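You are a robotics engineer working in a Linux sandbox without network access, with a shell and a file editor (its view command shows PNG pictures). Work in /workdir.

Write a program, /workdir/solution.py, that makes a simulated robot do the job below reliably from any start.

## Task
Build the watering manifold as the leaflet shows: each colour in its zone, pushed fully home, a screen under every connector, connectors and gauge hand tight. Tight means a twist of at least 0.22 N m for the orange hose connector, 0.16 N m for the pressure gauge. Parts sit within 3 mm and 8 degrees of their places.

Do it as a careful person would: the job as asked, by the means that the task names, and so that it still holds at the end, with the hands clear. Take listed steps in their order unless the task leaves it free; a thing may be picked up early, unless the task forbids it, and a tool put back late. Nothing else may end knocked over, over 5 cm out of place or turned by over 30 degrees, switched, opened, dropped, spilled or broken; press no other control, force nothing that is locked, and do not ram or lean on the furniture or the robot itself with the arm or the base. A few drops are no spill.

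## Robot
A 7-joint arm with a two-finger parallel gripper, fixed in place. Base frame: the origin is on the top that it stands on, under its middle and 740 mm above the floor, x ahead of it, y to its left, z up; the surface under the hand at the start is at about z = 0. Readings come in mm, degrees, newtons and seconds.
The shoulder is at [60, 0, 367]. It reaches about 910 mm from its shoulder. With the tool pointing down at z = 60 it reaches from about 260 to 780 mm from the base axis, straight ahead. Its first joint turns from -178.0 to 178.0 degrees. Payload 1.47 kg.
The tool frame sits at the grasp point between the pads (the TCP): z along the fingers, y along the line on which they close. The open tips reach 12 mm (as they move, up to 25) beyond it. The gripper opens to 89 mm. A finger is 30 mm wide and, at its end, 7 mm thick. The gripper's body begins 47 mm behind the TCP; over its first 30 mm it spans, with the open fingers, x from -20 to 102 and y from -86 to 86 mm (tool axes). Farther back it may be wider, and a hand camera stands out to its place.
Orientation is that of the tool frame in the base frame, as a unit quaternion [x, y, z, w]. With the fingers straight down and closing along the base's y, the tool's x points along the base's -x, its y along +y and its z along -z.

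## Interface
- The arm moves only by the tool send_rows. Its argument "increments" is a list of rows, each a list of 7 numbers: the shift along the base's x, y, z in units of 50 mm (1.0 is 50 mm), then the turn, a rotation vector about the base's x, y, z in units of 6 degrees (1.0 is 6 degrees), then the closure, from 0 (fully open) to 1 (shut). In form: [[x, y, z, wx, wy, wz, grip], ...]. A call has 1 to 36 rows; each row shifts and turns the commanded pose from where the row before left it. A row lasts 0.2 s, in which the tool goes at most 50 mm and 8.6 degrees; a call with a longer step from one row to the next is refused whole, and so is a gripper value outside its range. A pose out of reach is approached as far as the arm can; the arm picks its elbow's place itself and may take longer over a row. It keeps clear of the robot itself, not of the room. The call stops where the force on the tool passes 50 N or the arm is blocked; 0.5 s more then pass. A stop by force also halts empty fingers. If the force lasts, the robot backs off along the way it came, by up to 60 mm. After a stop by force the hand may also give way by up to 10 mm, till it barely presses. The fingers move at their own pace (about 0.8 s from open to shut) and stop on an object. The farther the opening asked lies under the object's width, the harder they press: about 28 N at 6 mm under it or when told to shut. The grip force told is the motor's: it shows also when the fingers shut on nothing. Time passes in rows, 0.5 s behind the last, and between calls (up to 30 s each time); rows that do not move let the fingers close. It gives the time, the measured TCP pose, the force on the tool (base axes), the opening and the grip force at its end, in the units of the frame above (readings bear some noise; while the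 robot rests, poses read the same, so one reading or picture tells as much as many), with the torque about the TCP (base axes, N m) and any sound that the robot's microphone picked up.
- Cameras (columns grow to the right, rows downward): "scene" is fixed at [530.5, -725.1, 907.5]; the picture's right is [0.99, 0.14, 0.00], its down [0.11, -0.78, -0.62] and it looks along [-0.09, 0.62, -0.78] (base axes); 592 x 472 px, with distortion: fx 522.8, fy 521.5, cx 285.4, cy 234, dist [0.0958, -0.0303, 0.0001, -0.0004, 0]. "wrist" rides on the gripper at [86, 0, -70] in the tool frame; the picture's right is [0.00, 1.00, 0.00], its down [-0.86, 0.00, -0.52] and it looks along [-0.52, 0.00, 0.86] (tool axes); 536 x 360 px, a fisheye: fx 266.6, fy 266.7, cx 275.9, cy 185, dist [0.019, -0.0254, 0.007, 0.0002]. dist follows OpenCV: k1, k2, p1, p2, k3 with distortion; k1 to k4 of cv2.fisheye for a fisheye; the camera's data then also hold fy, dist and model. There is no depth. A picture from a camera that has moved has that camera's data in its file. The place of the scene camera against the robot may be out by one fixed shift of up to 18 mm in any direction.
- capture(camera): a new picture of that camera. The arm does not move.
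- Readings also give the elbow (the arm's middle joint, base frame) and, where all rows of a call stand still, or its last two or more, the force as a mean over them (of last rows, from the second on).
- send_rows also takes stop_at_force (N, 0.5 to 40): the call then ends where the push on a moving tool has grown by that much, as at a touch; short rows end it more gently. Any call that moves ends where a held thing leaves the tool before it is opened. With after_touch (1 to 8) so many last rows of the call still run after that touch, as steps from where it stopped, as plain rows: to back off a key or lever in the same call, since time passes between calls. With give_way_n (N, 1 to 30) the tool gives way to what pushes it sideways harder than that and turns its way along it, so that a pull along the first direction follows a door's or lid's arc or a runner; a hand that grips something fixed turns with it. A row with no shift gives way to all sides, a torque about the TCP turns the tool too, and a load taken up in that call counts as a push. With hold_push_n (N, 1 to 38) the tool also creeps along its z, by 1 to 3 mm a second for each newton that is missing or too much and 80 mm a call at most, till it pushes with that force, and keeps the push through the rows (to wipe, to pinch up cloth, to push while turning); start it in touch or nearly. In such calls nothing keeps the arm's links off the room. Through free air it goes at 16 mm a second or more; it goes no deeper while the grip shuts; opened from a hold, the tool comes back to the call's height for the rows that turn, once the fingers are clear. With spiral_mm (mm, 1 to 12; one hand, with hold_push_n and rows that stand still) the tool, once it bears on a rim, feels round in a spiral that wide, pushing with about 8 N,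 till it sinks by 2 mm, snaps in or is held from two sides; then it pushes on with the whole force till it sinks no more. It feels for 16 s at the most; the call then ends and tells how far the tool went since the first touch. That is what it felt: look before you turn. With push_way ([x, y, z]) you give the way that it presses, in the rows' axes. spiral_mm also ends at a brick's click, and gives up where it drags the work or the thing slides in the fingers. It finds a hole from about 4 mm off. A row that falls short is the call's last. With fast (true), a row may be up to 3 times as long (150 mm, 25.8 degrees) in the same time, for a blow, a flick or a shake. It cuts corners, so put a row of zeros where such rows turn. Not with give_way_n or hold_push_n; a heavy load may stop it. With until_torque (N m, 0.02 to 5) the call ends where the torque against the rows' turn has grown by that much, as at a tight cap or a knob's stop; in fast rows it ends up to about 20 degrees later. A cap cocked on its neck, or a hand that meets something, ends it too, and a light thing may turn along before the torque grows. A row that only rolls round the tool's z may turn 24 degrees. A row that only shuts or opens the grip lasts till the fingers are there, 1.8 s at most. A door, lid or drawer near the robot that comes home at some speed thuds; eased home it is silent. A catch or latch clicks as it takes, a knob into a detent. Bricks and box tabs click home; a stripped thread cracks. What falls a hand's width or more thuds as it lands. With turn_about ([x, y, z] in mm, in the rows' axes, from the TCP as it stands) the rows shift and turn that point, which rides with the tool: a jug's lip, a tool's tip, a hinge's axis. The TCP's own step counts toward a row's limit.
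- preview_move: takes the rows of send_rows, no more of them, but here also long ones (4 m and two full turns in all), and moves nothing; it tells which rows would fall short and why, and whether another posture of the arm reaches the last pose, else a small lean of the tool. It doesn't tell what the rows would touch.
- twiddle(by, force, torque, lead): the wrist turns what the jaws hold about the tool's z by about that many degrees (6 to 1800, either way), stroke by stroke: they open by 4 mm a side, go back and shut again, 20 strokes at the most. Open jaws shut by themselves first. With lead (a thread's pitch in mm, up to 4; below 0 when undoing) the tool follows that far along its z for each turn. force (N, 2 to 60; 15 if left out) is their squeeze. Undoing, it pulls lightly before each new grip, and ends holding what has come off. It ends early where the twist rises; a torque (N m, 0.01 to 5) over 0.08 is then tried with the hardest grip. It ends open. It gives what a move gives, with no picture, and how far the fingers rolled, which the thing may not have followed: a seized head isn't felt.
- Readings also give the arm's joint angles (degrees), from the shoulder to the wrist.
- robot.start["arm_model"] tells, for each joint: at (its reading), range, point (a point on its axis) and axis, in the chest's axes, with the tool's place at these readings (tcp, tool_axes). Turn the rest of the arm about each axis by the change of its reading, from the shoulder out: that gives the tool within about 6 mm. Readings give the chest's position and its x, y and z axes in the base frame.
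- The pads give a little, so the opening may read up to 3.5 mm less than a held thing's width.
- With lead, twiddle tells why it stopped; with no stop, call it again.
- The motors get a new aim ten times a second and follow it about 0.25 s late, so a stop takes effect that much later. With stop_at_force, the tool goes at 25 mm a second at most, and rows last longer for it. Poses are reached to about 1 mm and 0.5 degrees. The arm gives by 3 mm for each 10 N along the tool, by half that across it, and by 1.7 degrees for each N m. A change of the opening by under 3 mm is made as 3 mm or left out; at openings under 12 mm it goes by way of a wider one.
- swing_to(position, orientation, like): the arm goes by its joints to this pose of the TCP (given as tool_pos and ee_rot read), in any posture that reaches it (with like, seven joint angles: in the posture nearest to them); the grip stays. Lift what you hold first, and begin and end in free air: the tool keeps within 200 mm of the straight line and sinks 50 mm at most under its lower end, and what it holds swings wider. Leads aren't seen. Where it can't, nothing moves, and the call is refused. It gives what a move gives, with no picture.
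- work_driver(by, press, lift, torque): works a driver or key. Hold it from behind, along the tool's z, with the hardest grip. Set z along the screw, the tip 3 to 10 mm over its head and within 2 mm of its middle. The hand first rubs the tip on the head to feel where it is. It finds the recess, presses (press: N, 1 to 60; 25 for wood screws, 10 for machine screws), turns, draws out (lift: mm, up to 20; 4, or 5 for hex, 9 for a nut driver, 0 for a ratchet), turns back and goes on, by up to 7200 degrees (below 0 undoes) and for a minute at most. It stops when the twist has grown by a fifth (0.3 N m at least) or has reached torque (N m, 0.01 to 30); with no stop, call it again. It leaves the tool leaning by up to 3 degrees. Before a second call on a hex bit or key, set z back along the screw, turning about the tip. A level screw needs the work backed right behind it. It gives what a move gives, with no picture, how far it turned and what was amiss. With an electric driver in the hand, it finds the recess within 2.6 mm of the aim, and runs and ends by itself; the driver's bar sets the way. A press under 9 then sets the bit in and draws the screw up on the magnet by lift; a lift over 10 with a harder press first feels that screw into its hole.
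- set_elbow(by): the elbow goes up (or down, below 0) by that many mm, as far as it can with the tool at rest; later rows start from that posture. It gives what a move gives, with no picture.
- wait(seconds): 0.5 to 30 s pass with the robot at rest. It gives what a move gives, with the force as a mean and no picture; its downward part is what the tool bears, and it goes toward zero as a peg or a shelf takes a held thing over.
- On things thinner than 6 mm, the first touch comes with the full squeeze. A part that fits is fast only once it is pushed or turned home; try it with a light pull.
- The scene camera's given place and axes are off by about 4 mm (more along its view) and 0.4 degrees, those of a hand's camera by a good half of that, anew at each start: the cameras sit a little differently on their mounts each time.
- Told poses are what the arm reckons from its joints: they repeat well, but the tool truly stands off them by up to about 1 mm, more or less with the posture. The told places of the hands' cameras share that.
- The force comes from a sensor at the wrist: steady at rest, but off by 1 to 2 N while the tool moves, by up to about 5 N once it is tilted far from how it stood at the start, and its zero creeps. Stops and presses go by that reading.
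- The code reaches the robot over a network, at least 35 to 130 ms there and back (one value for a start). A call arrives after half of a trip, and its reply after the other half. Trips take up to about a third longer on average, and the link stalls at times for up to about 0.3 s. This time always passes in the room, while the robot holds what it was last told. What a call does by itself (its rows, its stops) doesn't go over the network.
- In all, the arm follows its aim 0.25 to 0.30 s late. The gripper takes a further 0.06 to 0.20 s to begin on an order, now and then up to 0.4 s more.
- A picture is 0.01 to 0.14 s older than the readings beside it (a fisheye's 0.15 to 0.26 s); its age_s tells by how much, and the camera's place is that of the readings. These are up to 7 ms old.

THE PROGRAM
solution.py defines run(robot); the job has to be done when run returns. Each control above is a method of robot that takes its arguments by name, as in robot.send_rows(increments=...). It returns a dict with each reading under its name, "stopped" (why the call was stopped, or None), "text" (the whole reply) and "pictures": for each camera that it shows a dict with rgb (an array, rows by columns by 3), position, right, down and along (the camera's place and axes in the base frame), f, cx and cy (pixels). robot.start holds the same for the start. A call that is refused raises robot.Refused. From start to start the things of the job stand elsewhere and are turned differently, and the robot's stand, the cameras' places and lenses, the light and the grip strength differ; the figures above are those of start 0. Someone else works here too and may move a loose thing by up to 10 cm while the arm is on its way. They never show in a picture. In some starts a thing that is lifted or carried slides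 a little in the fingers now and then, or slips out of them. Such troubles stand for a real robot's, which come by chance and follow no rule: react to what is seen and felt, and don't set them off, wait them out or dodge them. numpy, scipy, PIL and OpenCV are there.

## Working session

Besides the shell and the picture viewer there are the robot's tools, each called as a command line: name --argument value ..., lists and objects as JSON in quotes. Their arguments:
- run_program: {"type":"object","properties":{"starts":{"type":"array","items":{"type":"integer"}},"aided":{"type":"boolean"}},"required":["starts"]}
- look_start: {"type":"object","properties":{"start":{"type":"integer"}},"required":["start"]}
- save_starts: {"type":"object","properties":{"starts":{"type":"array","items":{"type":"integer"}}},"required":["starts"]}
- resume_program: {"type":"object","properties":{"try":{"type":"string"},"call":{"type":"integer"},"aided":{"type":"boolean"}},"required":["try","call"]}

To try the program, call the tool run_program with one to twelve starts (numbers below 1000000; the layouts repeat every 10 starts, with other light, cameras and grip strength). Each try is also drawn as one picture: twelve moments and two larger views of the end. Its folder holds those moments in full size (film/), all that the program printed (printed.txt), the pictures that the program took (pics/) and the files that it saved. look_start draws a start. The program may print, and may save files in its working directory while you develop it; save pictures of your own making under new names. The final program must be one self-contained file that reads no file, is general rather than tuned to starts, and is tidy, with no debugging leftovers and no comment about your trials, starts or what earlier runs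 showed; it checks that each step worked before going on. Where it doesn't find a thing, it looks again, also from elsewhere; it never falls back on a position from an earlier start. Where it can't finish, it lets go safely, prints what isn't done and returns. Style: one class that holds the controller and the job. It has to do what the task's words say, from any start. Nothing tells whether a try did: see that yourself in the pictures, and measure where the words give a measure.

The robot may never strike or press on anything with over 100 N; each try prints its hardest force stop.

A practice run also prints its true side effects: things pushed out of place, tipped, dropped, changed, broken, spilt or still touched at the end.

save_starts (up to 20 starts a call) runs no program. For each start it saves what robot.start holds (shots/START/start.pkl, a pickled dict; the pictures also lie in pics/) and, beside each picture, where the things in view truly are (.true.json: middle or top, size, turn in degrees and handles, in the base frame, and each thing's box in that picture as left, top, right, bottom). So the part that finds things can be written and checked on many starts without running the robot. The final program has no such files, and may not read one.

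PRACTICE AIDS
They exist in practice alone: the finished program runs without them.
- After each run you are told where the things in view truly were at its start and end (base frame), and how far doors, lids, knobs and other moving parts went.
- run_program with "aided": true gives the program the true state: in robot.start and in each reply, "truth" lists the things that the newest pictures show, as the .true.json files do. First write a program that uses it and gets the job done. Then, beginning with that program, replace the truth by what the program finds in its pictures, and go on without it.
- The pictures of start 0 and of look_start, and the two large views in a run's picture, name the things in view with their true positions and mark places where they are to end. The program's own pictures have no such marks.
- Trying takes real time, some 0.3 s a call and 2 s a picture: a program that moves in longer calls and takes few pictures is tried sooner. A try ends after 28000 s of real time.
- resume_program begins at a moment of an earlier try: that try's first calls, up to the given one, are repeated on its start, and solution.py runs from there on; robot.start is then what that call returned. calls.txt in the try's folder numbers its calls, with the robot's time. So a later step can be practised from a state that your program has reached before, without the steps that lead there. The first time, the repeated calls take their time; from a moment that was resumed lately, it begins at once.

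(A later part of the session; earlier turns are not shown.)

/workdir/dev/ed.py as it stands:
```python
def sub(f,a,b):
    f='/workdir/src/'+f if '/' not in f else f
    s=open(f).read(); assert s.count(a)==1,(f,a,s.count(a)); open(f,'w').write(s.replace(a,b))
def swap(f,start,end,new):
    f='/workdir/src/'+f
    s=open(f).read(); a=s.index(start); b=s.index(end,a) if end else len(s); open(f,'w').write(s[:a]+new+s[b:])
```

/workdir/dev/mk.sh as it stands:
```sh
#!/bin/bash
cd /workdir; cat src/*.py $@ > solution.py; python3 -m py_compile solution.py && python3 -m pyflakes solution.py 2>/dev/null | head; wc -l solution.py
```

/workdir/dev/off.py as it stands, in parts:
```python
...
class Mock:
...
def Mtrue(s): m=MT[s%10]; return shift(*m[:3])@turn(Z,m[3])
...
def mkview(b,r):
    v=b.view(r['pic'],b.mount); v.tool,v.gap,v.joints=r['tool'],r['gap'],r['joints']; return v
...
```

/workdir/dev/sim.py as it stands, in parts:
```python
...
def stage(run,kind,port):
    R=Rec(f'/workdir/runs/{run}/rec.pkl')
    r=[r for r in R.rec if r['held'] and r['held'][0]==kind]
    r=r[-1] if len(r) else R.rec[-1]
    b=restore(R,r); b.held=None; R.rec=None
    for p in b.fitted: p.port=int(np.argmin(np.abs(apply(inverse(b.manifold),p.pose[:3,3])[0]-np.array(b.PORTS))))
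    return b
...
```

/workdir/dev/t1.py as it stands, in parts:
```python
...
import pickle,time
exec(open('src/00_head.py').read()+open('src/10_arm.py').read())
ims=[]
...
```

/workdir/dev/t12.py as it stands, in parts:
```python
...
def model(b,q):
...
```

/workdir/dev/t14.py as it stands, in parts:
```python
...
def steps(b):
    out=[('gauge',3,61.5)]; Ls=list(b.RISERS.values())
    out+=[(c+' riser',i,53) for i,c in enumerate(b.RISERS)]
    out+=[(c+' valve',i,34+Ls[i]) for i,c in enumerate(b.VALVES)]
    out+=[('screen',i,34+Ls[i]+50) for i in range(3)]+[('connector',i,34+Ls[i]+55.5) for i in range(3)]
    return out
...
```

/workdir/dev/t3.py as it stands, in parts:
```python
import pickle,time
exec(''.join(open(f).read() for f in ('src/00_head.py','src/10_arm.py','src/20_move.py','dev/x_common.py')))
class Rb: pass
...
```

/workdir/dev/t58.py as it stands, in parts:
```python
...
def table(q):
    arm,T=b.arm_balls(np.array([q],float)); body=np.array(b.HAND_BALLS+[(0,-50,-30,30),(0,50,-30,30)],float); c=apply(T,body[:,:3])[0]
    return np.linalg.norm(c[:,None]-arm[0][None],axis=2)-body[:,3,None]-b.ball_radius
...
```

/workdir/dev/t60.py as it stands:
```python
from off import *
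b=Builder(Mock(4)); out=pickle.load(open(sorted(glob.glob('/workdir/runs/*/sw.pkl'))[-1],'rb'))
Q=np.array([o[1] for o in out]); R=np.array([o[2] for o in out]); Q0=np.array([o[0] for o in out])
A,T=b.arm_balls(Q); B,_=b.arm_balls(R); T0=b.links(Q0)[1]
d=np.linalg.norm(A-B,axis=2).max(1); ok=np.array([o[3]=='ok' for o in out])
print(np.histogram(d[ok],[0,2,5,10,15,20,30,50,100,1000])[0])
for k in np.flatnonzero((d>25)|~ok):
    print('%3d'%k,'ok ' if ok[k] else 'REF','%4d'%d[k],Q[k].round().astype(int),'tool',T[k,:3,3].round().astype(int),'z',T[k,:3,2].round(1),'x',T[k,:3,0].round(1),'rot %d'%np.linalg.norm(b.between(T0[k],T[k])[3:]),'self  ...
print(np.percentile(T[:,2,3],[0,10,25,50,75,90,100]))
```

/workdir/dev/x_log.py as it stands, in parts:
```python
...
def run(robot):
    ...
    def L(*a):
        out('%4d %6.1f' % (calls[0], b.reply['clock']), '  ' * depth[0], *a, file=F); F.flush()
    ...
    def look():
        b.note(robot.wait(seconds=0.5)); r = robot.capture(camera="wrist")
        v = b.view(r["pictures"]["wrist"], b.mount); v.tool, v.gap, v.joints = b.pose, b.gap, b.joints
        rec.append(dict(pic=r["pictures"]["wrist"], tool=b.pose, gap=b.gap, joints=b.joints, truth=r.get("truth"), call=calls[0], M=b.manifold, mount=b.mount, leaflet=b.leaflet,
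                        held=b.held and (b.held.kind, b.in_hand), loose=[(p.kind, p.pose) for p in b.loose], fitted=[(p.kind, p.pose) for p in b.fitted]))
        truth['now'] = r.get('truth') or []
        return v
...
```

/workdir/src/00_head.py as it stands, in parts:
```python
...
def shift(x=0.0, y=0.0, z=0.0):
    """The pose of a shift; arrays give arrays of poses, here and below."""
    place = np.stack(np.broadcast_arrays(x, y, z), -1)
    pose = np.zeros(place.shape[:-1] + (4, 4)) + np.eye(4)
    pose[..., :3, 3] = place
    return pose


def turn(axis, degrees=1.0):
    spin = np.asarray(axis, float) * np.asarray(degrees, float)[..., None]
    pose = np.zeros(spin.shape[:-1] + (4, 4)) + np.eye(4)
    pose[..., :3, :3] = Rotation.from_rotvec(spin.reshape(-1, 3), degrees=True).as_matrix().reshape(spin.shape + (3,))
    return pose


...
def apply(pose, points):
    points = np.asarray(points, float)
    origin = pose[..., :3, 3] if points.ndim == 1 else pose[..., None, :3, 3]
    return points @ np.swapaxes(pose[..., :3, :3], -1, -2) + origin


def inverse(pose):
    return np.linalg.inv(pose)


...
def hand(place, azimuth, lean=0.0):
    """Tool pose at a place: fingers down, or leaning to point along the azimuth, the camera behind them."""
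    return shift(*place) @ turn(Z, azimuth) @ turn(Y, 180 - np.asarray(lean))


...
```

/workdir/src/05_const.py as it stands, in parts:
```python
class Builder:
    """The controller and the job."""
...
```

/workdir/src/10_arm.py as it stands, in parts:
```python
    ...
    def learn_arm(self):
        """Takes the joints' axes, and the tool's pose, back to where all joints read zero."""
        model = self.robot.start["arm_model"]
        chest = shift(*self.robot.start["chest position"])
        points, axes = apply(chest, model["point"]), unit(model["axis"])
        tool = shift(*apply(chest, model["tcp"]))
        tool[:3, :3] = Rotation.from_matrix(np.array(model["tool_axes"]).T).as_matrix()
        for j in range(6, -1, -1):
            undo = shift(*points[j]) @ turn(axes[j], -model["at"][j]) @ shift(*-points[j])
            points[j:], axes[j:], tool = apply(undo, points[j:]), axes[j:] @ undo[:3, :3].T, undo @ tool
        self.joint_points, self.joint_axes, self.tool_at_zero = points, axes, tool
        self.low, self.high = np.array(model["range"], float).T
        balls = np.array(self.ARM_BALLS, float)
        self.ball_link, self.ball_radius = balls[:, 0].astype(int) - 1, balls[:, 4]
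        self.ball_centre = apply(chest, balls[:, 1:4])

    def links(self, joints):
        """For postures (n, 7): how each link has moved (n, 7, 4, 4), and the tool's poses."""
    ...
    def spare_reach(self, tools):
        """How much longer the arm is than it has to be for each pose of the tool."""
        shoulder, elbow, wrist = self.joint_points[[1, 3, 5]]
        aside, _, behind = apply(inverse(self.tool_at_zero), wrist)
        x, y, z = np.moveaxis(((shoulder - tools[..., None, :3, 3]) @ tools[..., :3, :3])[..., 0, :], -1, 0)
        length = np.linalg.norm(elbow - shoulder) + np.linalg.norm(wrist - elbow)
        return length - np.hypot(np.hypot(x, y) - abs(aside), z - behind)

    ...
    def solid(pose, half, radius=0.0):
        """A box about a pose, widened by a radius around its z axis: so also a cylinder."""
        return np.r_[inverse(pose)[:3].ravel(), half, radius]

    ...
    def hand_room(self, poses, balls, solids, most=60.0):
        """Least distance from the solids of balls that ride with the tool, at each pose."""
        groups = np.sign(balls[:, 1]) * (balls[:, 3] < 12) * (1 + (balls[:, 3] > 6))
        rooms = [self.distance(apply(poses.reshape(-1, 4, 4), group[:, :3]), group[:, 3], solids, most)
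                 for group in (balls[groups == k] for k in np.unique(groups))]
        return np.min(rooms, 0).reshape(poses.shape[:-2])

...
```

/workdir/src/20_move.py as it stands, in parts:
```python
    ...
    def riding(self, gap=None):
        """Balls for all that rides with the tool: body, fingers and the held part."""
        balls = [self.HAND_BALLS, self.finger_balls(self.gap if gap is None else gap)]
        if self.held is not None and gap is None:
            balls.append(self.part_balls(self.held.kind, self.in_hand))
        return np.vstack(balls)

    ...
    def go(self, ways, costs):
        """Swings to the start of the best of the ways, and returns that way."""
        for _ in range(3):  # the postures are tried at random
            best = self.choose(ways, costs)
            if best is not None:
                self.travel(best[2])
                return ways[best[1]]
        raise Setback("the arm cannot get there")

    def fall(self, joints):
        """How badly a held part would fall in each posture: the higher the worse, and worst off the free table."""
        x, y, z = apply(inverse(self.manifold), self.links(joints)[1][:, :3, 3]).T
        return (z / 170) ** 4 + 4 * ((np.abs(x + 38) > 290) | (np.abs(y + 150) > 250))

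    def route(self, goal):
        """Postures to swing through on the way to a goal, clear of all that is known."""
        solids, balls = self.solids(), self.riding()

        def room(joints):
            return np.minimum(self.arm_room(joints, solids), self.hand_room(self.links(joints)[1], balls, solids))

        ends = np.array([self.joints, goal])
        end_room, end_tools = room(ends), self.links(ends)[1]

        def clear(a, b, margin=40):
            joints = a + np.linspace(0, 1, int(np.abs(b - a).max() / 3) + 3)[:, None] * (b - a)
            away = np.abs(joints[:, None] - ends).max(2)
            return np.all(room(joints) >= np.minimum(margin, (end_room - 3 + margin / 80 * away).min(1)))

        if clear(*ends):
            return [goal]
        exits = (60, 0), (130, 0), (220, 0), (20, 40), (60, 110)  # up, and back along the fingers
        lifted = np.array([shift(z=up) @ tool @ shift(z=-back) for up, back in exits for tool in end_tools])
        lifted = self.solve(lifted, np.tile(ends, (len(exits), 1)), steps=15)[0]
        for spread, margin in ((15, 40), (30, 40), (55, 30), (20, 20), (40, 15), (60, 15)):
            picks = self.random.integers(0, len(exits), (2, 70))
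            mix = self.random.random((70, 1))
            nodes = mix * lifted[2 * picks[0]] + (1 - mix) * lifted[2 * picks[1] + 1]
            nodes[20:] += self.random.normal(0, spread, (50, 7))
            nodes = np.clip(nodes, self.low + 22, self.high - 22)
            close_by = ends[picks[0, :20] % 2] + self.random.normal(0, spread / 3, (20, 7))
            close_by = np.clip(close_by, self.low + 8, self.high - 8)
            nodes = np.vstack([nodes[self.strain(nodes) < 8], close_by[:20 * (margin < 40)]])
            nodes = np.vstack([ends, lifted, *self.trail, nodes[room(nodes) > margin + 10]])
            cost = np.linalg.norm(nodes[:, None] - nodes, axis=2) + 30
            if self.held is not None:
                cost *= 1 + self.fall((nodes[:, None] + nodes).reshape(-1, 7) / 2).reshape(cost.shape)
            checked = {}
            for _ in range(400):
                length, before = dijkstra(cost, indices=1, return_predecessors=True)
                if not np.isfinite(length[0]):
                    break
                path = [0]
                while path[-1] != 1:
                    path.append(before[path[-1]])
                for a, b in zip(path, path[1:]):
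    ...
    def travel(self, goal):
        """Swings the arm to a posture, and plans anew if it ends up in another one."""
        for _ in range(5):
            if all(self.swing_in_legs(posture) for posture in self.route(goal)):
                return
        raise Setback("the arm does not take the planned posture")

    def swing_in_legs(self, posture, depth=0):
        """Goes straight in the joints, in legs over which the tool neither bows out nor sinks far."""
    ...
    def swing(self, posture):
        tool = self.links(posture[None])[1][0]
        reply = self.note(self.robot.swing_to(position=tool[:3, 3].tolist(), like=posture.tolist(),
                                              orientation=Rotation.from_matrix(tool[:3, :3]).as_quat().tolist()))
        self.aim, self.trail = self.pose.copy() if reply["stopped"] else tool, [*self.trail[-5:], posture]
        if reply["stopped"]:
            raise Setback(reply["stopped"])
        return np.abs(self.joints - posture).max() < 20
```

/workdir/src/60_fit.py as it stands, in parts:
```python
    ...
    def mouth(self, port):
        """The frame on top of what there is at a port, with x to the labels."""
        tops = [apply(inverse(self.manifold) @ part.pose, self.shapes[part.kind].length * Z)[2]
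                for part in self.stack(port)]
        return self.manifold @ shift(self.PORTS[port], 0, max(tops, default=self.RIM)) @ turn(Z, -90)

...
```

```bash
cd /workdir && ls runs | tail -22; ls runs/053_start266; grep -n swing runs/053_start266/calls.txt | head -5; grep -c swing runs/053_*/calls.txt; cat dev/t58.py | head -40; cat dev/off.py
```

```text
051_start113
051_start124
051_start137
051_start149
051_start158
052_start124
053_start200
053_start211
053_start222
053_start233
053_start244
053_start255
053_start266
053_start277
053_start288
053_start299
056_start1
056_start2
057_start266
058_start266
059_start4
060_start4
calls.txt
film.png
log.txt
printed.txt
rec.pkl
solution.py
4:4 3.6 s swing_to
7:7 6.6 s swing_to
10:10 9.6 s swing_to
13:13 13.1 s swing_to
16:16 17.1 s swing_to
runs/053_start200/calls.txt:444
runs/053_start211/calls.txt:213
runs/053_start222/calls.txt:214
runs/053_start233/calls.txt:255
runs/053_start244/calls.txt:225
runs/053_start255/calls.txt:180
runs/053_start266/calls.txt:92
runs/053_start277/calls.txt:205
runs/053_start288/calls.txt:214
runs/053_start299/calls.txt:236
from off import *
R=Rec('/workdir/runs/053_start266/rec.pkl'); b=restore(R,R.rec[-1])
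def table(q):
    arm,T=b.arm_balls(np.array([q],float)); body=np.array(b.HAND_BALLS+[(0,-50,-30,30),(0,50,-30,30)],float); c=apply(T,body[:,:3])[0]
    return np.linalg.norm(c[:,None]-arm[0][None],axis=2)-body[:,3,None]-b.ball_radius
q=[78.2,-36.4,-42.7,125.5,44.2,-76.8,70.4]
print(table(q)[:,8:15].round()); print(b.arm_room(np.array([q]),b.solids()), b.distance(b.arm_balls(np.array([q]))[0][:,3:],b.ball_radius[3:],b.solids(),200.))
for k in (11,12,13,14):
  print('ball',k)
  for q6 in (-90,-77,-70,-64,-55,-45,-30,0,60,100,130,160): print(q6,np.array([table([0,0,0,90,0,q6,q7])[:,k].min() for q7 in range(-180,180,20)]).round().astype(int))
# offline harness: Builder on a saved start
import glob,pickle,json,time,numpy as np,cv2,sys
np.set_printoptions(precision=2, suppress=True, linewidth=200)
exec(''.join(open(f).read() for f in sorted(glob.glob('/workdir/src/*.py'))),globals())
class Mock:
    class Refused(Exception): pass
    def __init__(s,n): s.start=pickle.load(open(f'/workdir/shots/{n}/start.pkl','rb'))
def pic(f):
    f=f.replace('.png',''); d=json.load(open(f+'.json')); d['rgb']=cv2.imread(f+'.png')[...,::-1].copy(); return d
def save(f,im): cv2.imwrite(f,np.ascontiguousarray(np.clip(im,0,255).astype(np.uint8)[...,::-1]))
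def tile(ims,cols):
    h=max(i.shape[0] for i in ims);w=max(i.shape[1] for i in ims)
    ims=[np.pad(i,((0,h-i.shape[0]),(0,w-i.shape[1]),(0,0))) for i in ims]
    while len(ims)%cols: ims.append(np.zeros_like(ims[0]))
    return np.vstack([np.hstack(ims[k:k+cols]) for k in range(0,len(ims),cols)])
MT={0:(550,-73,0,-45),1:(550,-73,0,-45),3:(550,-73,0,-45),2:(460,63,-2,180),9:(460,63,-2,180),5:(510,63,-2,180),6:(460,113,-2,180),7:(410,113,-2,180),4:(287,-490,0,-90),8:(352,-125,0,-135)}
def Mtrue(s): m=MT[s%10]; return shift(*m[:3])@turn(Z,m[3])
class Rec:
    class Refused(Exception): pass
    def __init__(s,f):
        d=pickle.load(open(f,'rb')); s.start=d['start']; s.rec=d['rec']
def mkview(b,r):
    v=b.view(r['pic'],b.mount); v.tool,v.gap,v.joints=r['tool'],r['gap'],r['joints']; return v
def dots(im,px,col,sc=1):
    for u,v in px:
        u=int(round((u+.5)*sc-.5));v=int(round((v+.5)*sc-.5))
        if 0<=u<im.shape[1] and 0<=v<im.shape[0]: im[v,u]=col
def plane(b,v,M,xr,yr,z,res):
    xs=np.arange(*xr,res);ys=np.arange(*yr,res)[::-1]
    P=np.stack(np.broadcast_arrays(xs[None,:],ys[:,None],z),-1).astype(float)
    uv=b.project(v,apply(M,P.reshape(-1,3))).reshape(len(ys),len(xs),2).astype(np.float32)
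    return cv2.remap(v.rgb,uv[...,0],uv[...,1],cv2.INTER_CUBIC)
import os
def calibrated(s,run='028'):
    R=Rec(f'/workdir/runs/{run}_start{s}/rec.pkl'); b=Builder(R)
    views=[b.hide(mkview(b,r),bench=False) for r in R.rec[1:11+1]]
    f=f'/workdir/v/cal{run}_{s}.pkl'
    if os.path.exists(f): b.manifold,b.mount=pickle.load(open(f,'rb'))
    else:
        q,b.manifold=b.spot_manifold(views); r0=b.manifold; res=b.calibrate(views); pickle.dump((b.manifold,b.mount),open(f,'wb'))
        print(s,'%.2f'%q,'rough',b.between(Mtrue(s),r0)[[0,1,5]],'fine',b.between(Mtrue(s),b.manifold)[[0,1,2,5]],b.between(np.eye(4),b.mount),res)
    for v in views: v.pose=v.told@b.mount
    b.measure_leaflet(views)
    return R,b,views
NAMES={'filter screen':'screen','orange hose connector':'connector','pressure gauge':'gauge','red shut-off valve':'red valve','blue shut-off valve':'blue valve','green shut-off valve':'green valve'}
def truths(R):
    T={}
    for r in R.rec:
        for t in r['truth'] or []:
            k=NAMES.get(t['name'],t['name'])
            if k in NAMES.values() or 'riser' in k: T[k,tuple(np.round(np.array(t['centre'])/15))]=dict(t,kind=k)
    return list(T.values())
def centre(b,p):
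    return apply(p.pose,((7 if 'valve' in p.kind else 0),0,b.shapes[p.kind].length/2))
def overlay(b,v,parts,sc=2,col=(255,0,255)):
    im=cv2.resize(v.rgb,None,fx=sc,fy=sc,interpolation=cv2.INTER_CUBIC)
    for p in parts:
        pts=b.outline(b.shapes[p.kind],apply(inverse(p.pose),v.pose[:3,3]))[0]
        dots(im,b.project(v,apply(p.pose,pts)),(0,255,255) if 'red' in p.kind or 'purple' in p.kind or p.kind in('screen','connector') else col,sc)
    return im
def crop(b,v,im,P,sc,w=200,h=None):
    h=h or w; c=(b.project(v,P)+.5)*sc; im=np.pad(im,((h,h),(w,w),(0,0))); u=int(np.clip(c[0],0,im.shape[1]-2*w))+w//2; t=int(np.clip(c[1],0,im.shape[0]-2*h))+h//2
    return im[t:t+h,u:u+w].copy()
def restore(R,r,b=None):
    b=b or Builder(R); b.manifold,b.mount,b.leaflet=r['M'],r['mount'],r['leaflet']; b.pose,b.gap,b.joints=r['tool'],r['gap'],r['joints']
    mk=lambda L:[SimpleNamespace(kind=k,pose=p,likeness=1,tries=0) for k,p in L]
    b.loose,b.fitted=mk(r['loose']),mk(r['fitted']); b.held=None
    if r['held']: b.held=SimpleNamespace(kind=r['held'][0],tries=0); b.in_hand=r['held'][1]
    return b
```

```bash
cd /workdir/dev && export OMP_NUM_THREADS=1 OPENBLAS_NUM_THREADS=1 && cat >> t60.py <<'E'
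print('----')
bad=(d>50)|~ok
for name,v,bins in (('toolz',T[:,2,2],[-1,-.8,-.6,-.3,0,.3,.6,1]),('height',T[:,2,3],[300,400,500,600,700,800,1000,1300]),('q2',Q[:,1],[-90,-60,-45,-30,0,30,45,60,90]),('q6',Q[:,5],[-95,-70,-50,-20,20,60,90,120,180]),('xz',T[:,2,0],[-1,-.6,-.3,0,.3,.6,1])):
    print(name,[(lo,int(((v>=lo)&(v<hi)&bad&ok).sum()),int(((v>=lo)&(v<hi)&~ok).sum()),int(((v>=lo)&(v<hi)).sum())) for lo,hi in zip(bins,bins[1:])])
print(b.low,b.high)
E
python3 t60.py | sed -n '/----/,$p'
```

```text
----
toolz [(-1, 0, 0, 45), (-0.8, 0, 0, 34), (-0.6, 3, 3, 72), (-0.3, 6, 4, 73), (0, 6, 3, 74), (0.3, 10, 3, 78), (0.6, 7, 5, 124)]
height [(300, 0, 0, 26), (400, 3, 0, 45), (500, 8, 1, 57), (600, 5, 1, 51), (700, 4, 3, 71), (800, 9, 10, 116), (1000, 3, 3, 134)]
q2 [(-90, 13, 2, 38), (-60, 3, 0, 32), (-45, 1, 0, 41), (-30, 1, 7, 172), (0, 4, 7, 152), (30, 1, 1, 37), (45, 1, 0, 11), (60, 8, 1, 17)]
q6 [(-95, 1, 1, 18), (-70, 4, 2, 51), (-50, 6, 2, 53), (-20, 3, 1, 96), (20, 10, 0, 112), (60, 4, 5, 73), (90, 3, 4, 56), (120, 1, 3, 41)]
xz [(-1, 5, 0, 69), (-0.6, 3, 4, 71), (-0.3, 7, 2, 69), (0, 4, 2, 85), (0.3, 4, 5, 74), (0.6, 9, 5, 132)]
[-175. -116. -175.   -3. -175.  -95. -175.] [175. 118. 175. 181. 175. 178. 175.]
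```

```bash
cd /workdir && cat > dev/x_sw2.py <<'E'

import pickle
def run(robot):
    b = Builder(robot); rnd = np.random.default_rng(1); out = []
    b.manifold = shift(460, 113, -2) @ turn(Z, 180)
    solids = b.solids
    b.solids = lambda *a: solids() + [b.solid(b.manifold, (1e3, 1e3, 55))]
    swing = b.swing
    texts = []
    f = robot.swing_to
    def sw(**k):
        r = f(**k); texts.append(r['text']); return r
    robot.swing_to = sw
    def logged(q):
        q0 = b.joints; res = 'refused'
        try:
            r = swing(q); res = 'ok'; return r
        finally: out.append((q0, q, b.joints, res, texts[-1] if texts else ''))
    b.swing = logged
    while len(out) < 700:
        place = apply(b.manifold, rnd.uniform((-280, -360, 120), (260, 60, 280)))
        lean = rnd.uniform(45, 100)
        tools = np.array([hand(place, a, lean) @ turn(Z, rnd.choice([0, 0, 180, 90, -90])) for a in rnd.uniform(0, 360, 2)])
        room = b.hand_room(tools, b.riding(), b.solids())
        if not ((room > 15) & (b.spare_reach(tools) > 3)).any(): continue
        try: b.go(tools[:, None], np.where(room > 15, 0., np.inf))
        except Setback as e:
            if 'cannot get' not in str(e): print(len(out), e)
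    pickle.dump(out, open('sw.pkl', 'wb')); print(len(out))
E
dev/mk.sh dev/x_sw2.py
```

```text
1668 solution.py
```

run_program --starts '[6]' --aided true

```text
start 6: the program ran to its end; ended at 1452 s after 700 calls; force stops 0; side effects: none; picture: runs/061_start6/film.png
truly, at the start (base frame, mm): filter screen middle [774.0, 96.0, 7.0], turned -157.0 degrees; filter screen middle [515.0, 378.0, 7.0], turned 61.0 degrees; filter screen middle [246.0, 334.0, 7.0], turned -55.0 degrees; white riser middle [409.0, 333.0, 11.0], turned -133.0 degrees; red shut-off valve middle [173.0, -63.0, 15.0], turned -176.0 degrees; orange hose connector middle [685.0, 149.0, 18.0], turned 75.0 degrees; grey riser middle [705.0, 225.0, 11.0], turned 91.0 degrees; blue shut-off valve middle [240.0, 156.0, 14.0], turned 16.0 degrees; orange hose connector middle [718.0, 16.0, 18.0], turned 7.0 degrees; purple riser middle [633.0, 335.0, 11.0], turned 54.0 degrees; green shut-off valve middle [252.0, 49.0, 14.0], turned -8.0 degrees; orange hose connector middle [320.0, 358.0, 18.0], turned 117.0 degrees; pressure gauge middle [403.0, 39.0, 20.0], turned 114.0 degrees; manifold leaflet middle [460.0, -112.0, 131.0], turned 179.0 degrees
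truly, at the end (base frame, mm): filter screen middle [515.0, 378.0, 7.0], turned 61.0 degrees; filter screen middle [246.0, 334.0, 7.0], turned -55.0 degrees; white riser middle [409.0, 333.0, 11.0], turned -133.0 degrees; red shut-off valve middle [173.0, -63.0, 15.0], turned -176.0 degrees; orange hose connector middle [685.0, 149.0, 18.0], turned 75.0 degrees; grey riser middle [705.0, 225.0, 11.0], turned 91.0 degrees; blue shut-off valve middle [240.0, 156.0, 14.0], turned 16.0 degrees; purple riser middle [633.0, 335.0, 11.0], turned 54.0 degrees; green shut-off valve middle [252.0, 49.0, 14.0], turned -8.0 degrees; orange hose connector middle [320.0, 358.0, 18.0], turned 117.0 degrees; pressure gauge middle [403.0, 39.0, 20.0], turned 114.0 degrees; plywood screen holder middle [460.0, 233.0, 11.0], turned 180.0 degrees; yellow stem plug middle [805.0, 255.0, 5.0], turned 0.0 degrees
670 the arm does not take the planned posture
700
```

```bash
cd /workdir && dev/mk.sh; cd dev && export OMP_NUM_THREADS=1 OPENBLAS_NUM_THREADS=1 && sed -i 's/\[300,400,500/[0,200,300,400,500/; s/Mock(4)/Mock(6)/' t60.py && cat >> t60.py <<'E'
import collections,re
print(collections.Counter(re.sub(r'[-\d.]+','#',l) for o in out for l in o[4].split('\n')).most_common(30))
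for k in np.flatnonzero((d>25)|~ok): print(k,Q0[k].round().astype(int),Q[k].round().astype(int),R[k].round().astype(int))
E
python3 t60.py
```

```text
1639 solution.py
[287 319  66  14   1   2   0   1   7]
  6 ok    25 [ 36  -1 -16 147   9  86  44] tool [195  91 213] z [-0.8 -0.1 -0.6] x [ 0.6 -0.5 -0.6] rot 101 self 60
 62 REF  187 [ -9  78  55 149 -31 -81 -62] tool [337 420 247] z [0.4 0.9 0. ] x [-0. -0.  1.] rot 26 self 30
127 REF  326 [  64   67  -62   87 -112   59  -55] tool [798 172 429] z [ 0.8 -0.2  0.6] x [ 0.1 -0.8 -0.5] rot 121 self 44
128 REF  167 [ 55  50 -58  88 -91  60 -24] tool [770  -2 495] z [ 0.6 -0.7  0.4] x [ 0.5 -0.1 -0.9] rot 61 self 56
467 ok   213 [ 58  63 -14  88  80 -71  64] tool [633 265 268] z [ 0.9 -0.4  0. ] x [-0.4 -0.9 -0. ] rot 80 self 47
469 ok   211 [ 58  63 -14  88  80 -71  64] tool [633 265 268] z [ 0.9 -0.4  0. ] x [-0.4 -0.9 -0. ] rot 45 self 47
521 ok    98 [ 43  77 -23  74 -12 -61  28] tool [687 462 201] z [ 0.7  0.7 -0.1] x [0. 0. 1.] rot 49 self 60
665 ok   121 [  57   92  -68  110   26  -74 -114] tool [719 129 274] z [1.  0.2 0.2] x [ 0.1  0.  -1. ] rot 17 self 42
666 ok   120 [  57   92  -68  110   26  -74 -114] tool [719 129 274] z [1.  0.2 0.2] x [ 0.1  0.  -1. ] rot 0 self 42
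667 ok   116 [  57   92  -68  110   26  -74 -114] tool [719 129 274] z [1.  0.2 0.2] x [ 0.1  0.  -1. ] rot 0 self 42
668 ok   111 [  57   92  -68  110   26  -74 -114] tool [719 129 274] z [1.  0.2 0.2] x [ 0.1  0.  -1. ] rot 0 self 42
669 ok   105 [  57   92  -68  110   26  -74 -114] tool [719 129 274] z [1.  0.2 0.2] x [ 0.1  0.  -1. ] rot 0 self 42
[111.42 143.9  168.59 201.49 240.91 271.95 544.73]
----
toolz [(-1, 0, 0, 95), (-0.8, 0, 0, 153), (-0.6, 0, 0, 247), (-0.3, 1, 0, 133), (0, 7, 1, 64), (0.3, 0, 2, 7), (0.6, 0, 0, 1)]
height [(0, 0, 0, 341), (200, 8, 1, 312), (300, 0, 0, 28), (400, 0, 2, 14), (500, 0, 0, 5), (600, 0, 0, 0), (700, 0, 0, 0), (800, 0, 0, 0), (1000, 0, 0, 0)]
q2 [(-90, 0, 0, 1), (-60, 0, 0, 1), (-45, 0, 0, 1), (-30, 0, 0, 18), (0, 0, 0, 236), (30, 0, 0, 219), (45, 0, 1, 134), (60, 3, 2, 84)]
q6 [(-95, 7, 1, 13), (-70, 1, 0, 33), (-50, 0, 0, 26), (-20, 0, 0, 52), (20, 0, 2, 113), (60, 0, 0, 214), (90, 0, 0, 202), (120, 0, 0, 47)]
xz [(-1, 5, 1, 212), (-0.6, 0, 1, 77), (-0.3, 2, 0, 174), (0, 0, 0, 90), (0.3, 0, 0, 48), (0.6, 1, 1, 99)]
[-175. -116. -175.   -3. -175.  -95. -175.] [175. 118. 175. 181. 175. 178. 175.]
[('clock: #', 700), ('tool_pos: [#, #, #]', 700), ('ee_rot: [#, #, #, #]', 700), ('contact_force: [#, #, #]', 700), ('torque: [#, #, #]', 700), ('finger_gap: #', 700), ('grasp_force: #', 700), ('joint angles: [#, #, #, #, #, #, #]', 700), ('elbow: [#, #, #]', 700), ('chest position: [#, #, #]', 700), ('chest axes: [[#, #, #], [#, #, #], [#, #, #]]', 700)]
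6 [ 86   7 -21 134 -33  86 152] [ 36  -1 -16 147   9  86  44] [ 56  -2 -36 147   9  86  44]
62 [  1  71  63 124 -10 -38 -67] [ -9  78  55 149 -31 -81 -62] [  1  71  63 124 -10 -38 -67]
127 [ 47  32 -54  90 -69  61   7] [  64   67  -62   87 -112   59  -55] [ 47  32 -54  90 -69  61   7]
128 [ 47  32 -54  90 -69  61   7] [ 55  50 -58  88 -91  60 -24] [ 47  32 -54  90 -69  61   7]
467 [ 37  49   0  95  84 -22 107] [ 58  63 -14  88  80 -71  64] [ 90  99 -81  80 169 -32  21]
469 [ 56  41 -29  86 117 -40  54] [ 58  63 -14  88  80 -71  64] [ 90  98 -80  80 168 -32  22]
521 [ 43  53 -17  90 -26 -10   9] [ 43  77 -23  74 -12 -61  28] [ 59  92 -62  73   5 -62  60]
665 [  70   69  -58  135   16  -67 -127] [  57   92  -68  110   26  -74 -114] [  42   70  -43  107   14  -82 -143]
666 [  42   70  -43  107   14  -82 -143] [  57   92  -68  110   26  -74 -114] [  42   71  -43  107   14  -82 -143]
667 [  42   71  -43  107   14  -82 -143] [  57   92  -68  110   26  -74 -114] [  43   71  -44  108   15  -81 -142]
668 [  43   71  -44  108   15  -81 -142] [  57   92  -68  110   26  -74 -114] [  44   72  -45  108   15  -81 -140]
669 [  44   72  -45  108   15  -81 -140] [  57   92  -68  110   26  -74 -114] [  45   73  -46  108   16  -81 -139]
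```

```bash
cd /workdir/dev && cat ed.py && python3 - <<'E'
from ed import *
sub('10_arm.py','''        self.low, self.high = np.array(model["range"], float).T
''','''        self.low, self.high = np.array(model["range"], float).T
        self.low[5] = max(self.low[5], -62)  # with the wrist bent back farther, a swing may end in another posture
''')
sub('20_move.py','''            nodes = np.vstack([ends, lifted, *self.trail, nodes[room(nodes) > margin + 10]])
            cost = np.linalg.norm(nodes[:, None] - nodes, axis=2) + 30
            if self.held is not None:
                cost *= 1 + self.fall((nodes[:, None] + nodes).reshape(-1, 7) / 2).reshape(cost.shape)
''','''            nodes = nodes[(room(nodes) > margin + 10) & (self.links(nodes)[1][:, 2, 2] < -0.2)]
            nodes = np.vstack([ends, lifted, *self.trail, nodes])
            cost = np.linalg.norm(nodes[:, None] - nodes, axis=2) + 30
            cost *= 1 + self.hazard((nodes[:, None] + nodes).reshape(-1, 7) / 2).reshape(cost.shape)
''')
swap('20_move.py','    def fall(self','    def route(','''    def hazard(self, joints):
        """How ill postures suit a swing: the fingers should not point up, and a held part should have
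        a short way to fall, on to the free table."""
        tools = inverse(self.manifold) @ self.links(joints)[1]
        x, y, z = tools[:, :3, 3].T
        fall = (z / 170) ** 4 + 4 * ((np.abs(x + 38) > 290) | (np.abs(y + 150) > 250))
        return 20 * np.maximum(0, tools[:, 2, 2] + 0.1) + fall * (self.held is not None)

''')
sub('20_move.py','''        if clear(*ends):
            return [goal]
''','''        if clear(*ends) and self.links(ends.mean(0)[None])[1][0, 2, 2] < 0:
            return [goal]
''')
sub('20_move.py','''        for _ in range(5):
            if all(self.swing_in_legs(posture) for posture in self.route(goal)):
                return
''','''        for _ in range(3):
            if all(self.swing_in_legs(posture) for posture in self.route(goal)):
                return
        self.dead_ends.append(goal)
''')
sub('20_move.py','[*self.trail[-5:], posture]','[*self.trail[-5:], self.joints]')
E
grep -n "def hazard" -A45 ../src/20_move.py; cat t54.py t55.py t41.py
```

```text
def sub(f,a,b):
    f='/workdir/src/'+f if '/' not in f else f
    s=open(f).read(); assert s.count(a)==1,(f,a,s.count(a)); open(f,'w').write(s.replace(a,b))
def swap(f,start,end,new):
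    f='/workdir/src/'+f
    s=open(f).read(); a=s.index(start); b=s.index(end,a) if end else len(s); open(f,'w').write(s[:a]+new+s[b:])
135:    def hazard(self, joints):
136-        """How ill postures suit a swing: the fingers should not point up, and a held part should have
137-        a short way to fall, on to the free table."""
138-        tools = inverse(self.manifold) @ self.links(joints)[1]
139-        x, y, z = tools[:, :3, 3].T
140-        fall = (z / 170) ** 4 + 4 * ((np.abs(x + 38) > 290) | (np.abs(y + 150) > 250))
141-        return 20 * np.maximum(0, tools[:, 2, 2] + 0.1) + fall * (self.held is not None)
142-
143-    def route(self, goal):
144-        """Postures to swing through on the way to a goal, clear of all that is known."""
145-        solids, balls = self.solids(), self.riding()
146-
147-        def room(joints):
148-            return np.minimum(self.arm_room(joints, solids), self.hand_room(self.links(joints)[1], balls, solids))
149-
150-        ends = np.array([self.joints, goal])
151-        end_room, end_tools = room(ends), self.links(ends)[1]
152-
153-        def clear(a, b, margin=40):
154-            joints = a + np.linspace(0, 1, int(np.abs(b - a).max() / 3) + 3)[:, None] * (b - a)
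155-            away = np.abs(joints[:, None] - ends).max(2)
156-            return np.all(room(joints) >= np.minimum(margin, (end_room - 3 + margin / 80 * away).min(1)))
157-
158-        if clear(*ends) and self.links(ends.mean(0)[None])[1][0, 2, 2] < 0:
159-            return [goal]
160-        exits = (60, 0), (130, 0), (220, 0), (20, 40), (60, 110)  # up, and back along the fingers
161-        lifted = np.array([shift(z=up) @ tool @ shift(z=-back) for up, back in exits for tool in end_tools])
162-        lifted = self.solve(lifted, np.tile(ends, (len(exits), 1)), steps=15)[0]
163-        for spread, margin in ((15, 40), (30, 40), (55, 30), (20, 20), (40, 15), (60, 15)):
164-            picks = self.random.integers(0, len(exits), (2, 70))
165-            mix = self.random.random((70, 1))
166-            nodes = mix * lifted[2 * picks[0]] + (1 - mix) * lifted[2 * picks[1] + 1]
167-            nodes[20:] += self.random.normal(0, spread, (50, 7))
168-            nodes = np.clip(nodes, self.low + 22, self.high - 22)
169-            close_by = ends[picks[0, :20] % 2] + self.random.normal(0, spread / 3, (20, 7))
170-            close_by = np.clip(close_by, self.low + 8, self.high - 8)
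171-            nodes = np.vstack([nodes[self.strain(nodes) < 8], close_by[:20 * (margin < 40)]])
172-            nodes = nodes[(room(nodes) > margin + 10) & (self.links(nodes)[1][:, 2, 2] < -0.2)]
173-            nodes = np.vstack([ends, lifted, *self.trail, nodes])
174-            cost = np.linalg.norm(nodes[:, None] - nodes, axis=2) + 30
175-            cost *= 1 + self.hazard((nodes[:, None] + nodes).reshape(-1, 7) / 2).reshape(cost.shape)
176-            checked = {}
177-            for _ in range(400):
178-                length, before = dijkstra(cost, indices=1, return_predecessors=True)
179-                if not np.isfinite(length[0]):
180-                    break
from sim import *
for run,call,kind,port in (('053_start266',304,'red valve',0),('053_start200',1077,'connector',2)):
    R=Rec(f'/workdir/runs/{run}/rec.pkl')
    r=[r for r in R.rec if r['call']>call][0]
    for rep in range(4):
        b=restore(R,r); b.random=np.random.default_rng(rep)
        for p in b.fitted: p.port=int(np.argmin(np.abs(apply(inverse(b.manifold),p.pose[:3,3])[0]-np.array(b.PORTS))))
        p=[p for p in b.loose if p.kind==kind][0]; b.forget(p)
        t0=time.time(); ok,log=run_fetch(b,p,port); print(run,ok,'%.0fs'%(time.time()-t0),*log,flush=True)
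from sim import *
seed=int(sys.argv[1]); zone=sys.argv[2]; N=int(sys.argv[3]); rng=np.random.default_rng(seed)
RUNS=['053_start211','053_start222','053_start244','053_start255','050_start16','053_start277','053_start288']
KINDS=[('gauge',3),('white riser',0),('purple riser',2),('red valve',0),('green valve',2),('screen',2),('connector',2)]
cache={}; bad=0
for n in range(N):
    while True:
        run=RUNS[rng.integers(len(RUNS))]; M=Mtrue(int(run.split('start')[1])); m=np.array([rng.uniform(-325,290),rng.uniform(-300,200),0]); P=apply(M,m); r=np.hypot(*P[:2])
        far=np.linalg.norm(P-[60,0,350])
        if r<180 or far>897 or (abs(P[0])<160 and -160<P[1]<260): continue
        if zone=='near' and r>250 or zone=='far' and r<780 or zone=='gap' and not (abs(m[0])<230 and 50<m[1]<131): continue
        kind,port=KINDS[rng.integers(len(KINDS))]
        if (run,kind) not in cache: cache[run,kind]=stage(run,kind,port)
        b=cache[run,kind]; sh=b.shapes[kind]
        pose=shift(*P)@turn(Z,rng.uniform(0,360))@b.rest(sh,sh.tilts[0],rng.choice([120,240]) if 'valve' in kind else 0)
        balls=b.part_balls(kind,pose)
        if b.distance(balls[None,:,:3],balls[:,3],b.solids()[1:])[0]>8: break
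    b.joints=np.array([0,-10,0,125,0,45,0.]); b.gap=50; b.trail=[]; b.dead_ends=[]; b.random=np.random.default_rng(n)
    if len(sys.argv)>4 and str(n) not in sys.argv[4:]: continue
    part=SimpleNamespace(kind=kind,pose=pose,tries=0)
    b.look=lambda: SimpleNamespace(pose=b.pose@b.camera)
    def examine(kind):
        v=[]
        for d in (200,180): v.append(b.aim_camera(b.middle(part),d,v))
        return part
    t0=time.time(); ok,log=run_fetch(b,part,port,3,examine)
    if not ok or len(log)>1: print(n,run[4:],kind,m[:2].round(),'r %d'%r,ok,'%.0fs'%(time.time()-t0),*[l[:18] if l[0]=='p' else l for l in log],flush=True)
    bad+=not ok
print('bad',bad,'of',N)
from off import *
f='/workdir/v/carries.pkl'
if not os.path.exists(f):
    C=[]
    for d in sorted(glob.glob('/workdir/runs/051_*')+glob.glob('/workdir/runs/050_*')):
        R=Rec(d+'/rec.pkl'); st={k:v for k,v in R.start.items() if k!='pictures'}; st['pictures']={'wrist':R.start['pictures']['wrist']}
        C.append((st,[(a['joints'],dict(r,pic=None,truth=None)) for a,r in zip(R.rec,R.rec[1:]) if r['held']]))
    pickle.dump(C,open(f,'wb'))
out=[]; t0=time.time()
for st,L in pickle.load(open(f,'rb')):
    R=SimpleNamespace(start=st); b=Builder(R)
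    for q0,r in L:
        restore(R,r,b); b.joints=q0
        try: path=[q0]+b.route(r['joints'])
        except Setback: out.append([np.nan]*5); continue
        Q=np.vstack([a+np.linspace(0,1,int(np.abs(c-a).max()/3)+2)[:,None]*(c-a) for a,c in zip(path,path[1:])])
        P=(inverse(b.manifold)@b.links(Q)[1])[:,:3,3]
        edge=np.minimum(np.minimum(328-np.abs(P[:,0]+38),P[:,1]+433),131-P[:,1])
        out.append([len(path)-1,len(Q),P[:,2].max()-max(P[0,2],P[-1,2]),np.mean(edge<min(30,edge[0]-10)),P[:,2].mean()])
out=np.array(out); print(len(out),'fail',np.isnan(out[:,0]).sum(),'t %.2f'%((time.time()-t0)/len(out)))
print('legs,len,over,off,meanz: mean',np.nanmean(out,0),'\n p90',np.nanpercentile(out,90,axis=0),'max',np.nanmax(out,0),'direct',np.mean(out[:,0]==1), 'off direct',np.nanmean(out[out[:,0]==1,3]))
```

```bash
cd /workdir/dev && export OMP_NUM_THREADS=1 OPENBLAS_NUM_THREADS=1 && (timeout 570 python3 t54.py > /tmp/a.txt 2>&1; timeout 200 python3 t41.py >> /tmp/a.txt 2>&1) & cd /workdir/dev && export OMP_NUM_THREADS=1 OPENBLAS_NUM_THREADS=1 && timeout 560 python3 t55.py 1 near 80; cat /tmp/a.txt
```

```text
Traceback (most recent call last):
  File "/workdir/dev/t55.py", line 13, in <module>
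    if (run,kind) not in cache: cache[run,kind]=stage(run,kind,port)
                                                ~~~~~^^^^^^^^^^^^^^^
  File "/workdir/dev/sim.py", line 4, in stage
    R=Rec(f'/workdir/runs/{run}/rec.pkl')
  File "/workdir/dev/off.py", line 21, in __init__
    d=pickle.load(open(f,'rb')); s.start=d['start']; s.rec=d['rec']
                  ~~~~^^^^^^^^
FileNotFoundError: [Errno 2] No such file or directory: '/workdir/runs/053_start288/rec.pkl'
```

```bash
cd /workdir; ls runs/*/rec.pkl; du -sh runs; df -h . | tail -1; cat dev/sim.py; ls runs/053_start288
```

```text
runs/028_start0/rec.pkl
runs/028_start1/rec.pkl
runs/028_start2/rec.pkl
runs/028_start3/rec.pkl
runs/028_start4/rec.pkl
runs/028_start5/rec.pkl
runs/028_start6/rec.pkl
runs/028_start7/rec.pkl
runs/028_start8/rec.pkl
runs/028_start9/rec.pkl
runs/029_start0/rec.pkl
runs/029_start4/rec.pkl
runs/029_start5/rec.pkl
runs/029_start7/rec.pkl
runs/030_start1/rec.pkl
runs/030_start6/rec.pkl
runs/031_start1/rec.pkl
runs/031_start2/rec.pkl
runs/031_start4/rec.pkl
runs/031_start5/rec.pkl
runs/031_start6/rec.pkl
runs/031_start8/rec.pkl
runs/032_start6/rec.pkl
runs/033_start2/rec.pkl
runs/037_start8/rec.pkl
runs/053_start266/rec.pkl
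618M	runs
/dev/vda        252G  2.2G   79G   3% /
# planner-only simulation of fetch(): no physics, parts land where planned
from off import *
def stage(run,kind,port):
    R=Rec(f'/workdir/runs/{run}/rec.pkl')
    r=[r for r in R.rec if r['held'] and r['held'][0]==kind]
    r=r[-1] if len(r) else R.rec[-1]
    b=restore(R,r); b.held=None; R.rec=None
    for p in b.fitted: p.port=int(np.argmin(np.abs(apply(inverse(b.manifold),p.pose[:3,3])[0]-np.array(b.PORTS))))
    return b
def fake(b,log):
    def travel(q):
        b.trail=(b.trail+b.route(q))[-6:]; b.joints=q; b.pose=b.aim=b.links(q[None])[1][0]
    b.travel=travel
    def grasp(part,plan):
        part.tries+=1; b.gap=plan.opening; travel(plan.posture); b.gap=plan.width
        log.append('take(lean %d b%d w%d)'%(angle(plan.way[2,:3,2],-Z),angle(inverse(plan.in_hand)[:3,2],-Z),plan.width))
        b.forget(part); b.held,b.in_hand,b.width=part,plan.in_hand,plan.width
        b.joints=b.follow(b.joints[None],plan.way[None])[0][0,-1]; b.pose=b.aim=plan.way[-1]
    b.grasp=grasp
    def line(*poses,**k): b.pose=b.aim=poses[-1]
    b.line=line
    def lower(tool):
        p=b.held; sh=b.shapes[p.kind]; pose=tool@b.in_hand; tilt=angle(pose[:3,2],Z); t=min(sh.tilts,key=lambda t:abs(t-tilt))
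        drop=b.lowest(sh,pose)-b.ground(apply(pose,sh.middle))[2]
        log.append('put(tilt %d drop %d at %s)'%(tilt,drop,apply(inverse(b.manifold),apply(pose,sh.middle))[:2].round()))
        if abs(t-tilt)>2 or drop>2: pose=shift(*b.ground(apply(pose,sh.middle)))@turn(Z,heading(pose[:,2]))@b.rest(sh,t,100)
        p.pose=pose; b.loose.append(p); b.held=None; b.joints=np.array([0,-10,0,125,0,45,0.]); b.gap=60
    b.lower=lower
def run_fetch(b,part,port,tries=2,examine=None):
    log=[]; fake(b,log); b.examine=examine or (lambda kind: part)
    b.loose.append(part); fit=b.FITS[part.kind.split()[-1]]
    seats=b.mouth(port)@shift(z=-fit.held)@turn(Z,np.arange(-180,180,15)); ok=False
    for _ in range(tries):
        try: b.fetch(part.kind,seats); ok=True; break
        except Setback as e: log.append('!'+str(e)[:18]); 
        if b.held is not None: b.loose.append(part); b.held=None
    b.held=None; b.forget(part); return ok,log
calls.txt
film.png
log.txt
printed.txt
solution.py
```

```bash
cd /workdir/dev && python3 - <<'E'
s=open('sim.py').read()
a=s.index('def stage'); e=s.index('def fake')
s=s[:a]+'''def stage(run,kind,port):
    n=int(run.split('start')[1])%10; b=Builder(Mock(n)); b.manifold=Mtrue(n); b.leaflet=b.manifold@shift(0,131)
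    for k,p in b.steps():
        if (k,p)==(kind,port): break
        home=b.mouth(p)@shift(z=-b.FITS[k.split()[-1]].home); b.fitted.append(SimpleNamespace(kind=k,port=p,pose=home,home=home,tries=0))
    return b
'''+s[e:]
open('sim.py','w').write(s)
s=open('t54.py').read().replace(",('053_start200',1077,'connector',2))",",)"); open('t54.py','w').write(s)
E
ls ../shots | head -12 | tr '\n' ' '; ls ../v/carries.pkl; export OMP_NUM_THREADS=1 OPENBLAS_NUM_THREADS=1; (timeout 400 python3 t54.py > /tmp/a.txt 2>&1; timeout 150 python3 t41.py >> /tmp/a.txt 2>&1) & timeout 560 python3 t55.py 1 near 80; wait; cat /tmp/a.txt
```

```text
0 1 10 1000 1001 1002 1003 1004 1005 1006 1007 1008 ../v/carries.pkl
1 start16 red valve [240. 113.] r 219 True 14s take(lean 14 b104 w33) put(tilt 90 drop 0 take(lean 24 b75 w33)
3 start211 gauge [-275. -192.] r 220 True 10s take(lean 30 b29 w49) put(tilt 0 drop 0  take(lean 0 b0 w49)
4 start16 gauge [245.  11.] r 237 True 11s take(lean 14 b14 w49) put(tilt 0 drop 0  take(lean 0 b0 w49)
9 start222 connector [247. 137.] r 225 True 25s take(lean 30 b30 w16) put(tilt 0 drop 0  take(lean 0 b0 w34)
10 start16 connector [269. 196.] r 208 True 41s take(lean 40 b40 w18) put(tilt 0 drop 0  take(lean 0 b0 w34)
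11 start16 gauge [234.  77.] r 229 True 12s take(lean 14 b14 w49) put(tilt 0 drop 0  take(lean 0 b0 w49)
21 start16 gauge [275. 111.] r 185 True 11s take(lean 30 b30 w49) put(tilt 0 drop 0  take(lean 0 b0 w49)
23 start16 screen [227. 195.] r 246 True 51s take(lean 53 b53 w10) put(tilt 0 drop 0  take(lean 0 b0 w24)
24 start16 gauge [234.   8.] r 248 True 10s take(lean 14 b14 w49) put(tilt 0 drop 0  take(lean 0 b0 w49)
25 start16 gauge [248.  95.] r 212 True 12s take(lean 14 b14 w49) put(tilt 0 drop 0  take(lean 0 b0 w49)
30 start288 gauge [  40. -196.] r 185 True 9s take(lean 45 b45 w49) put(tilt 0 drop 0  take(lean 0 b0 w49)
40 start277 connector [232.  68.] r 183 True 31s take(lean 30 b30 w16) put(tilt 0 drop 0  take(lean 0 b0 w34)
45 start222 connector [268.  50.] r 192 True 13s take(lean 14 b14 w16) put(tilt 0 drop 0  take(lean 0 b0 w34)
50 start16 connector [268. -30.] r 239 True 10s take(lean 14 b14 w16) put(tilt 0 drop 0  take(lean 0 b0 w34)
54 start244 connector [-315. -189.] r 200 True 8s take(lean 14 b14 w16) put(tilt 0 drop 0  take(lean 0 b0 w34)
60 start211 connector [-297. -228.] r 180 True 8s take(lean 45 b45 w16) put(tilt 0 drop 0  take(lean 0 b0 w34)
053_start266 True 71s take(lean 24 b85 w26) put(tilt 89 drop 0 at [ 200. -330.]) take(lean 14 b75 w38)
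053_start266 True 58s take(lean 22 b81 w26) put(tilt 89 drop 0 at [ 200. -330.]) take(lean 14 b75 w38)
053_start266 True 72s take(lean 25 b80 w26) put(tilt 89 drop 0 at [ 200. -330.]) take(lean 14 b75 w38)
053_start266 True 69s take(lean 23 b87 w26) put(tilt 89 drop 0 at [ 200. -330.]) take(lean 14 b75 w38)
Traceback (most recent call last):
  File "/workdir/dev/t54.py", line 3, in <module>
    R=Rec(f'/workdir/runs/{run}/rec.pkl')
  File "/workdir/dev/off.py", line 21, in __init__
    d=pickle.load(open(f,'rb')); s.start=d['start']; s.rec=d['rec']
                  ~~~~^^^^^^^^
FileNotFoundError: [Errno 2] No such file or directory: '/workdir/runs/053_start200/rec.pkl'
```

```bash
cd /workdir/dev && python3 - <<'E'
s=open('x_log.py').read()
s=s.replace("""            return r
        setattr(robot, name, wrapped)""","""            if name == 'swing_to' and np.abs(np.subtract(r['joint angles'], k['like'])).max() > 18: L('DEVIATES', np.array(k['like']), r['joint angles'])
            if 'leant' in r['text']: L('LEANT', name, r['joint angles'], r['text'][-200:].replace('\\n', ' '))
            return r
        setattr(robot, name, wrapped)""")
s=s.replace("rec.append(dict(pic=r[\"pictures\"][\"wrist\"],","rec.append(dict(pic=dict(r[\"pictures\"][\"wrist\"], rgb=None, jpg=cv2.imencode('.jpg', np.ascontiguousarray(np.asarray(r['pictures']['wrist']['rgb'], np.uint8)[..., 2::-1]), [cv2.IMWRITE_JPEG_QUALITY, 96])[1]),")
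open('x_log.py','w').write(s)
s=open('off.py').read()
s=s.replace("""def mkview(b,r):
""","""def mkview(b,r):
    if r['pic'].get('rgb') is None: r['pic']['rgb']=cv2.imdecode(r['pic']['jpg'],1)[...,::-1].copy()
""")
open('off.py','w').write(s)
E
export OMP_NUM_THREADS=1 OPENBLAS_NUM_THREADS=1; (timeout 560 python3 t55.py 2 far 50 > /tmp/a.txt 2>&1) & timeout 560 python3 t41.py; wait; cat /tmp/a.txt; cd ..; dev/mk.sh dev/x_log.py
```

```text
138 fail 0 t 1.37
legs,len,over,off,meanz: mean [  2.75  54.26  41.84   0.01 161.23] 
 p90 [  4.    84.    87.85   0.   194.92] max [  5.   118.   374.88   0.29 293.49] direct 0.021739130434782608 off direct 0.0
5 start255 green valve [-309. -257.] r 879 True 20s take(lean 55 b45 w26) put(tilt 90 drop 0 take(lean 20 b89 w38)
6 start255 connector [-265.  170.] r 782 True 9s take(lean 29 b29 w16) put(tilt 0 drop 0  take(lean 0 b0 w34)
8 start255 connector [-283.  -49.] r 800 True 7s take(lean 14 b14 w16) put(tilt 0 drop 0  take(lean 0 b0 w34)
12 start222 gauge [-285. -221.] r 797 True 5s take(lean 14 b14 w49) put(tilt 0 drop 0  take(lean 0 b0 w49)
13 start244 gauge [260.  80.] r 835 True 5s take(lean 45 b45 w49) put(tilt 0 drop 0  take(lean 0 b0 w49)
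14 start255 connector [-315. -174.] r 857 True 8s take(lean 30 b29 w16) put(tilt 0 drop 0  take(lean 0 b0 w34)
18 start255 green valve [-269.  166.] r 785 True 21s take(lean 21 b72 w74) put(tilt 89 drop 0 take(lean 29 b59 w38)
19 start255 red valve [-307. -215.] r 862 True 5s take(lean 30 b120 w33) put(tilt 90 drop 0 take(lean 24 b75 w33)
24 start244 connector [266.  24.] r 817 True 10s take(lean 30 b29 w16) put(tilt 0 drop 0  take(lean 0 b0 w34)
36 start255 connector [-318. -219.] r 874 True 10s take(lean 45 b45 w16) put(tilt 0 drop 0  take(lean 0 b0 w34)
37 start255 gauge [-215. -261.] r 793 True 5s take(lean 14 b14 w49) put(tilt 0 drop 0  take(lean 0 b0 w49)
38 start255 gauge [-257. -249.] r 827 True 3s take(lean 30 b30 w49) put(tilt 0 drop 0  take(lean 0 b0 w49)
39 start211 connector [249. 128.] r 832 True 5s take(lean 30 b30 w16) put(tilt 0 drop 0  take(lean 0 b0 w34)
41 start255 connector [-294.   45.] r 804 True 6s take(lean 14 b14 w16) put(tilt 0 drop 0  take(lean 0 b0 w34)
43 start16 connector [-306. -270.] r 856 True 7s take(lean 29 b30 w16) put(tilt 0 drop 0  take(lean 0 b0 w34)
45 start16 red valve [-286. -221.] r 817 True 6s take(lean 17 b104 w33) put(tilt 89 drop 0 take(lean 59 b29 w26)
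46 start255 connector [-283.   32.] r 793 True 7s take(lean 14 b14 w16) put(tilt 0 drop 0  take(lean 0 b0 w34)
bad 0 of 50
1730 solution.py
```

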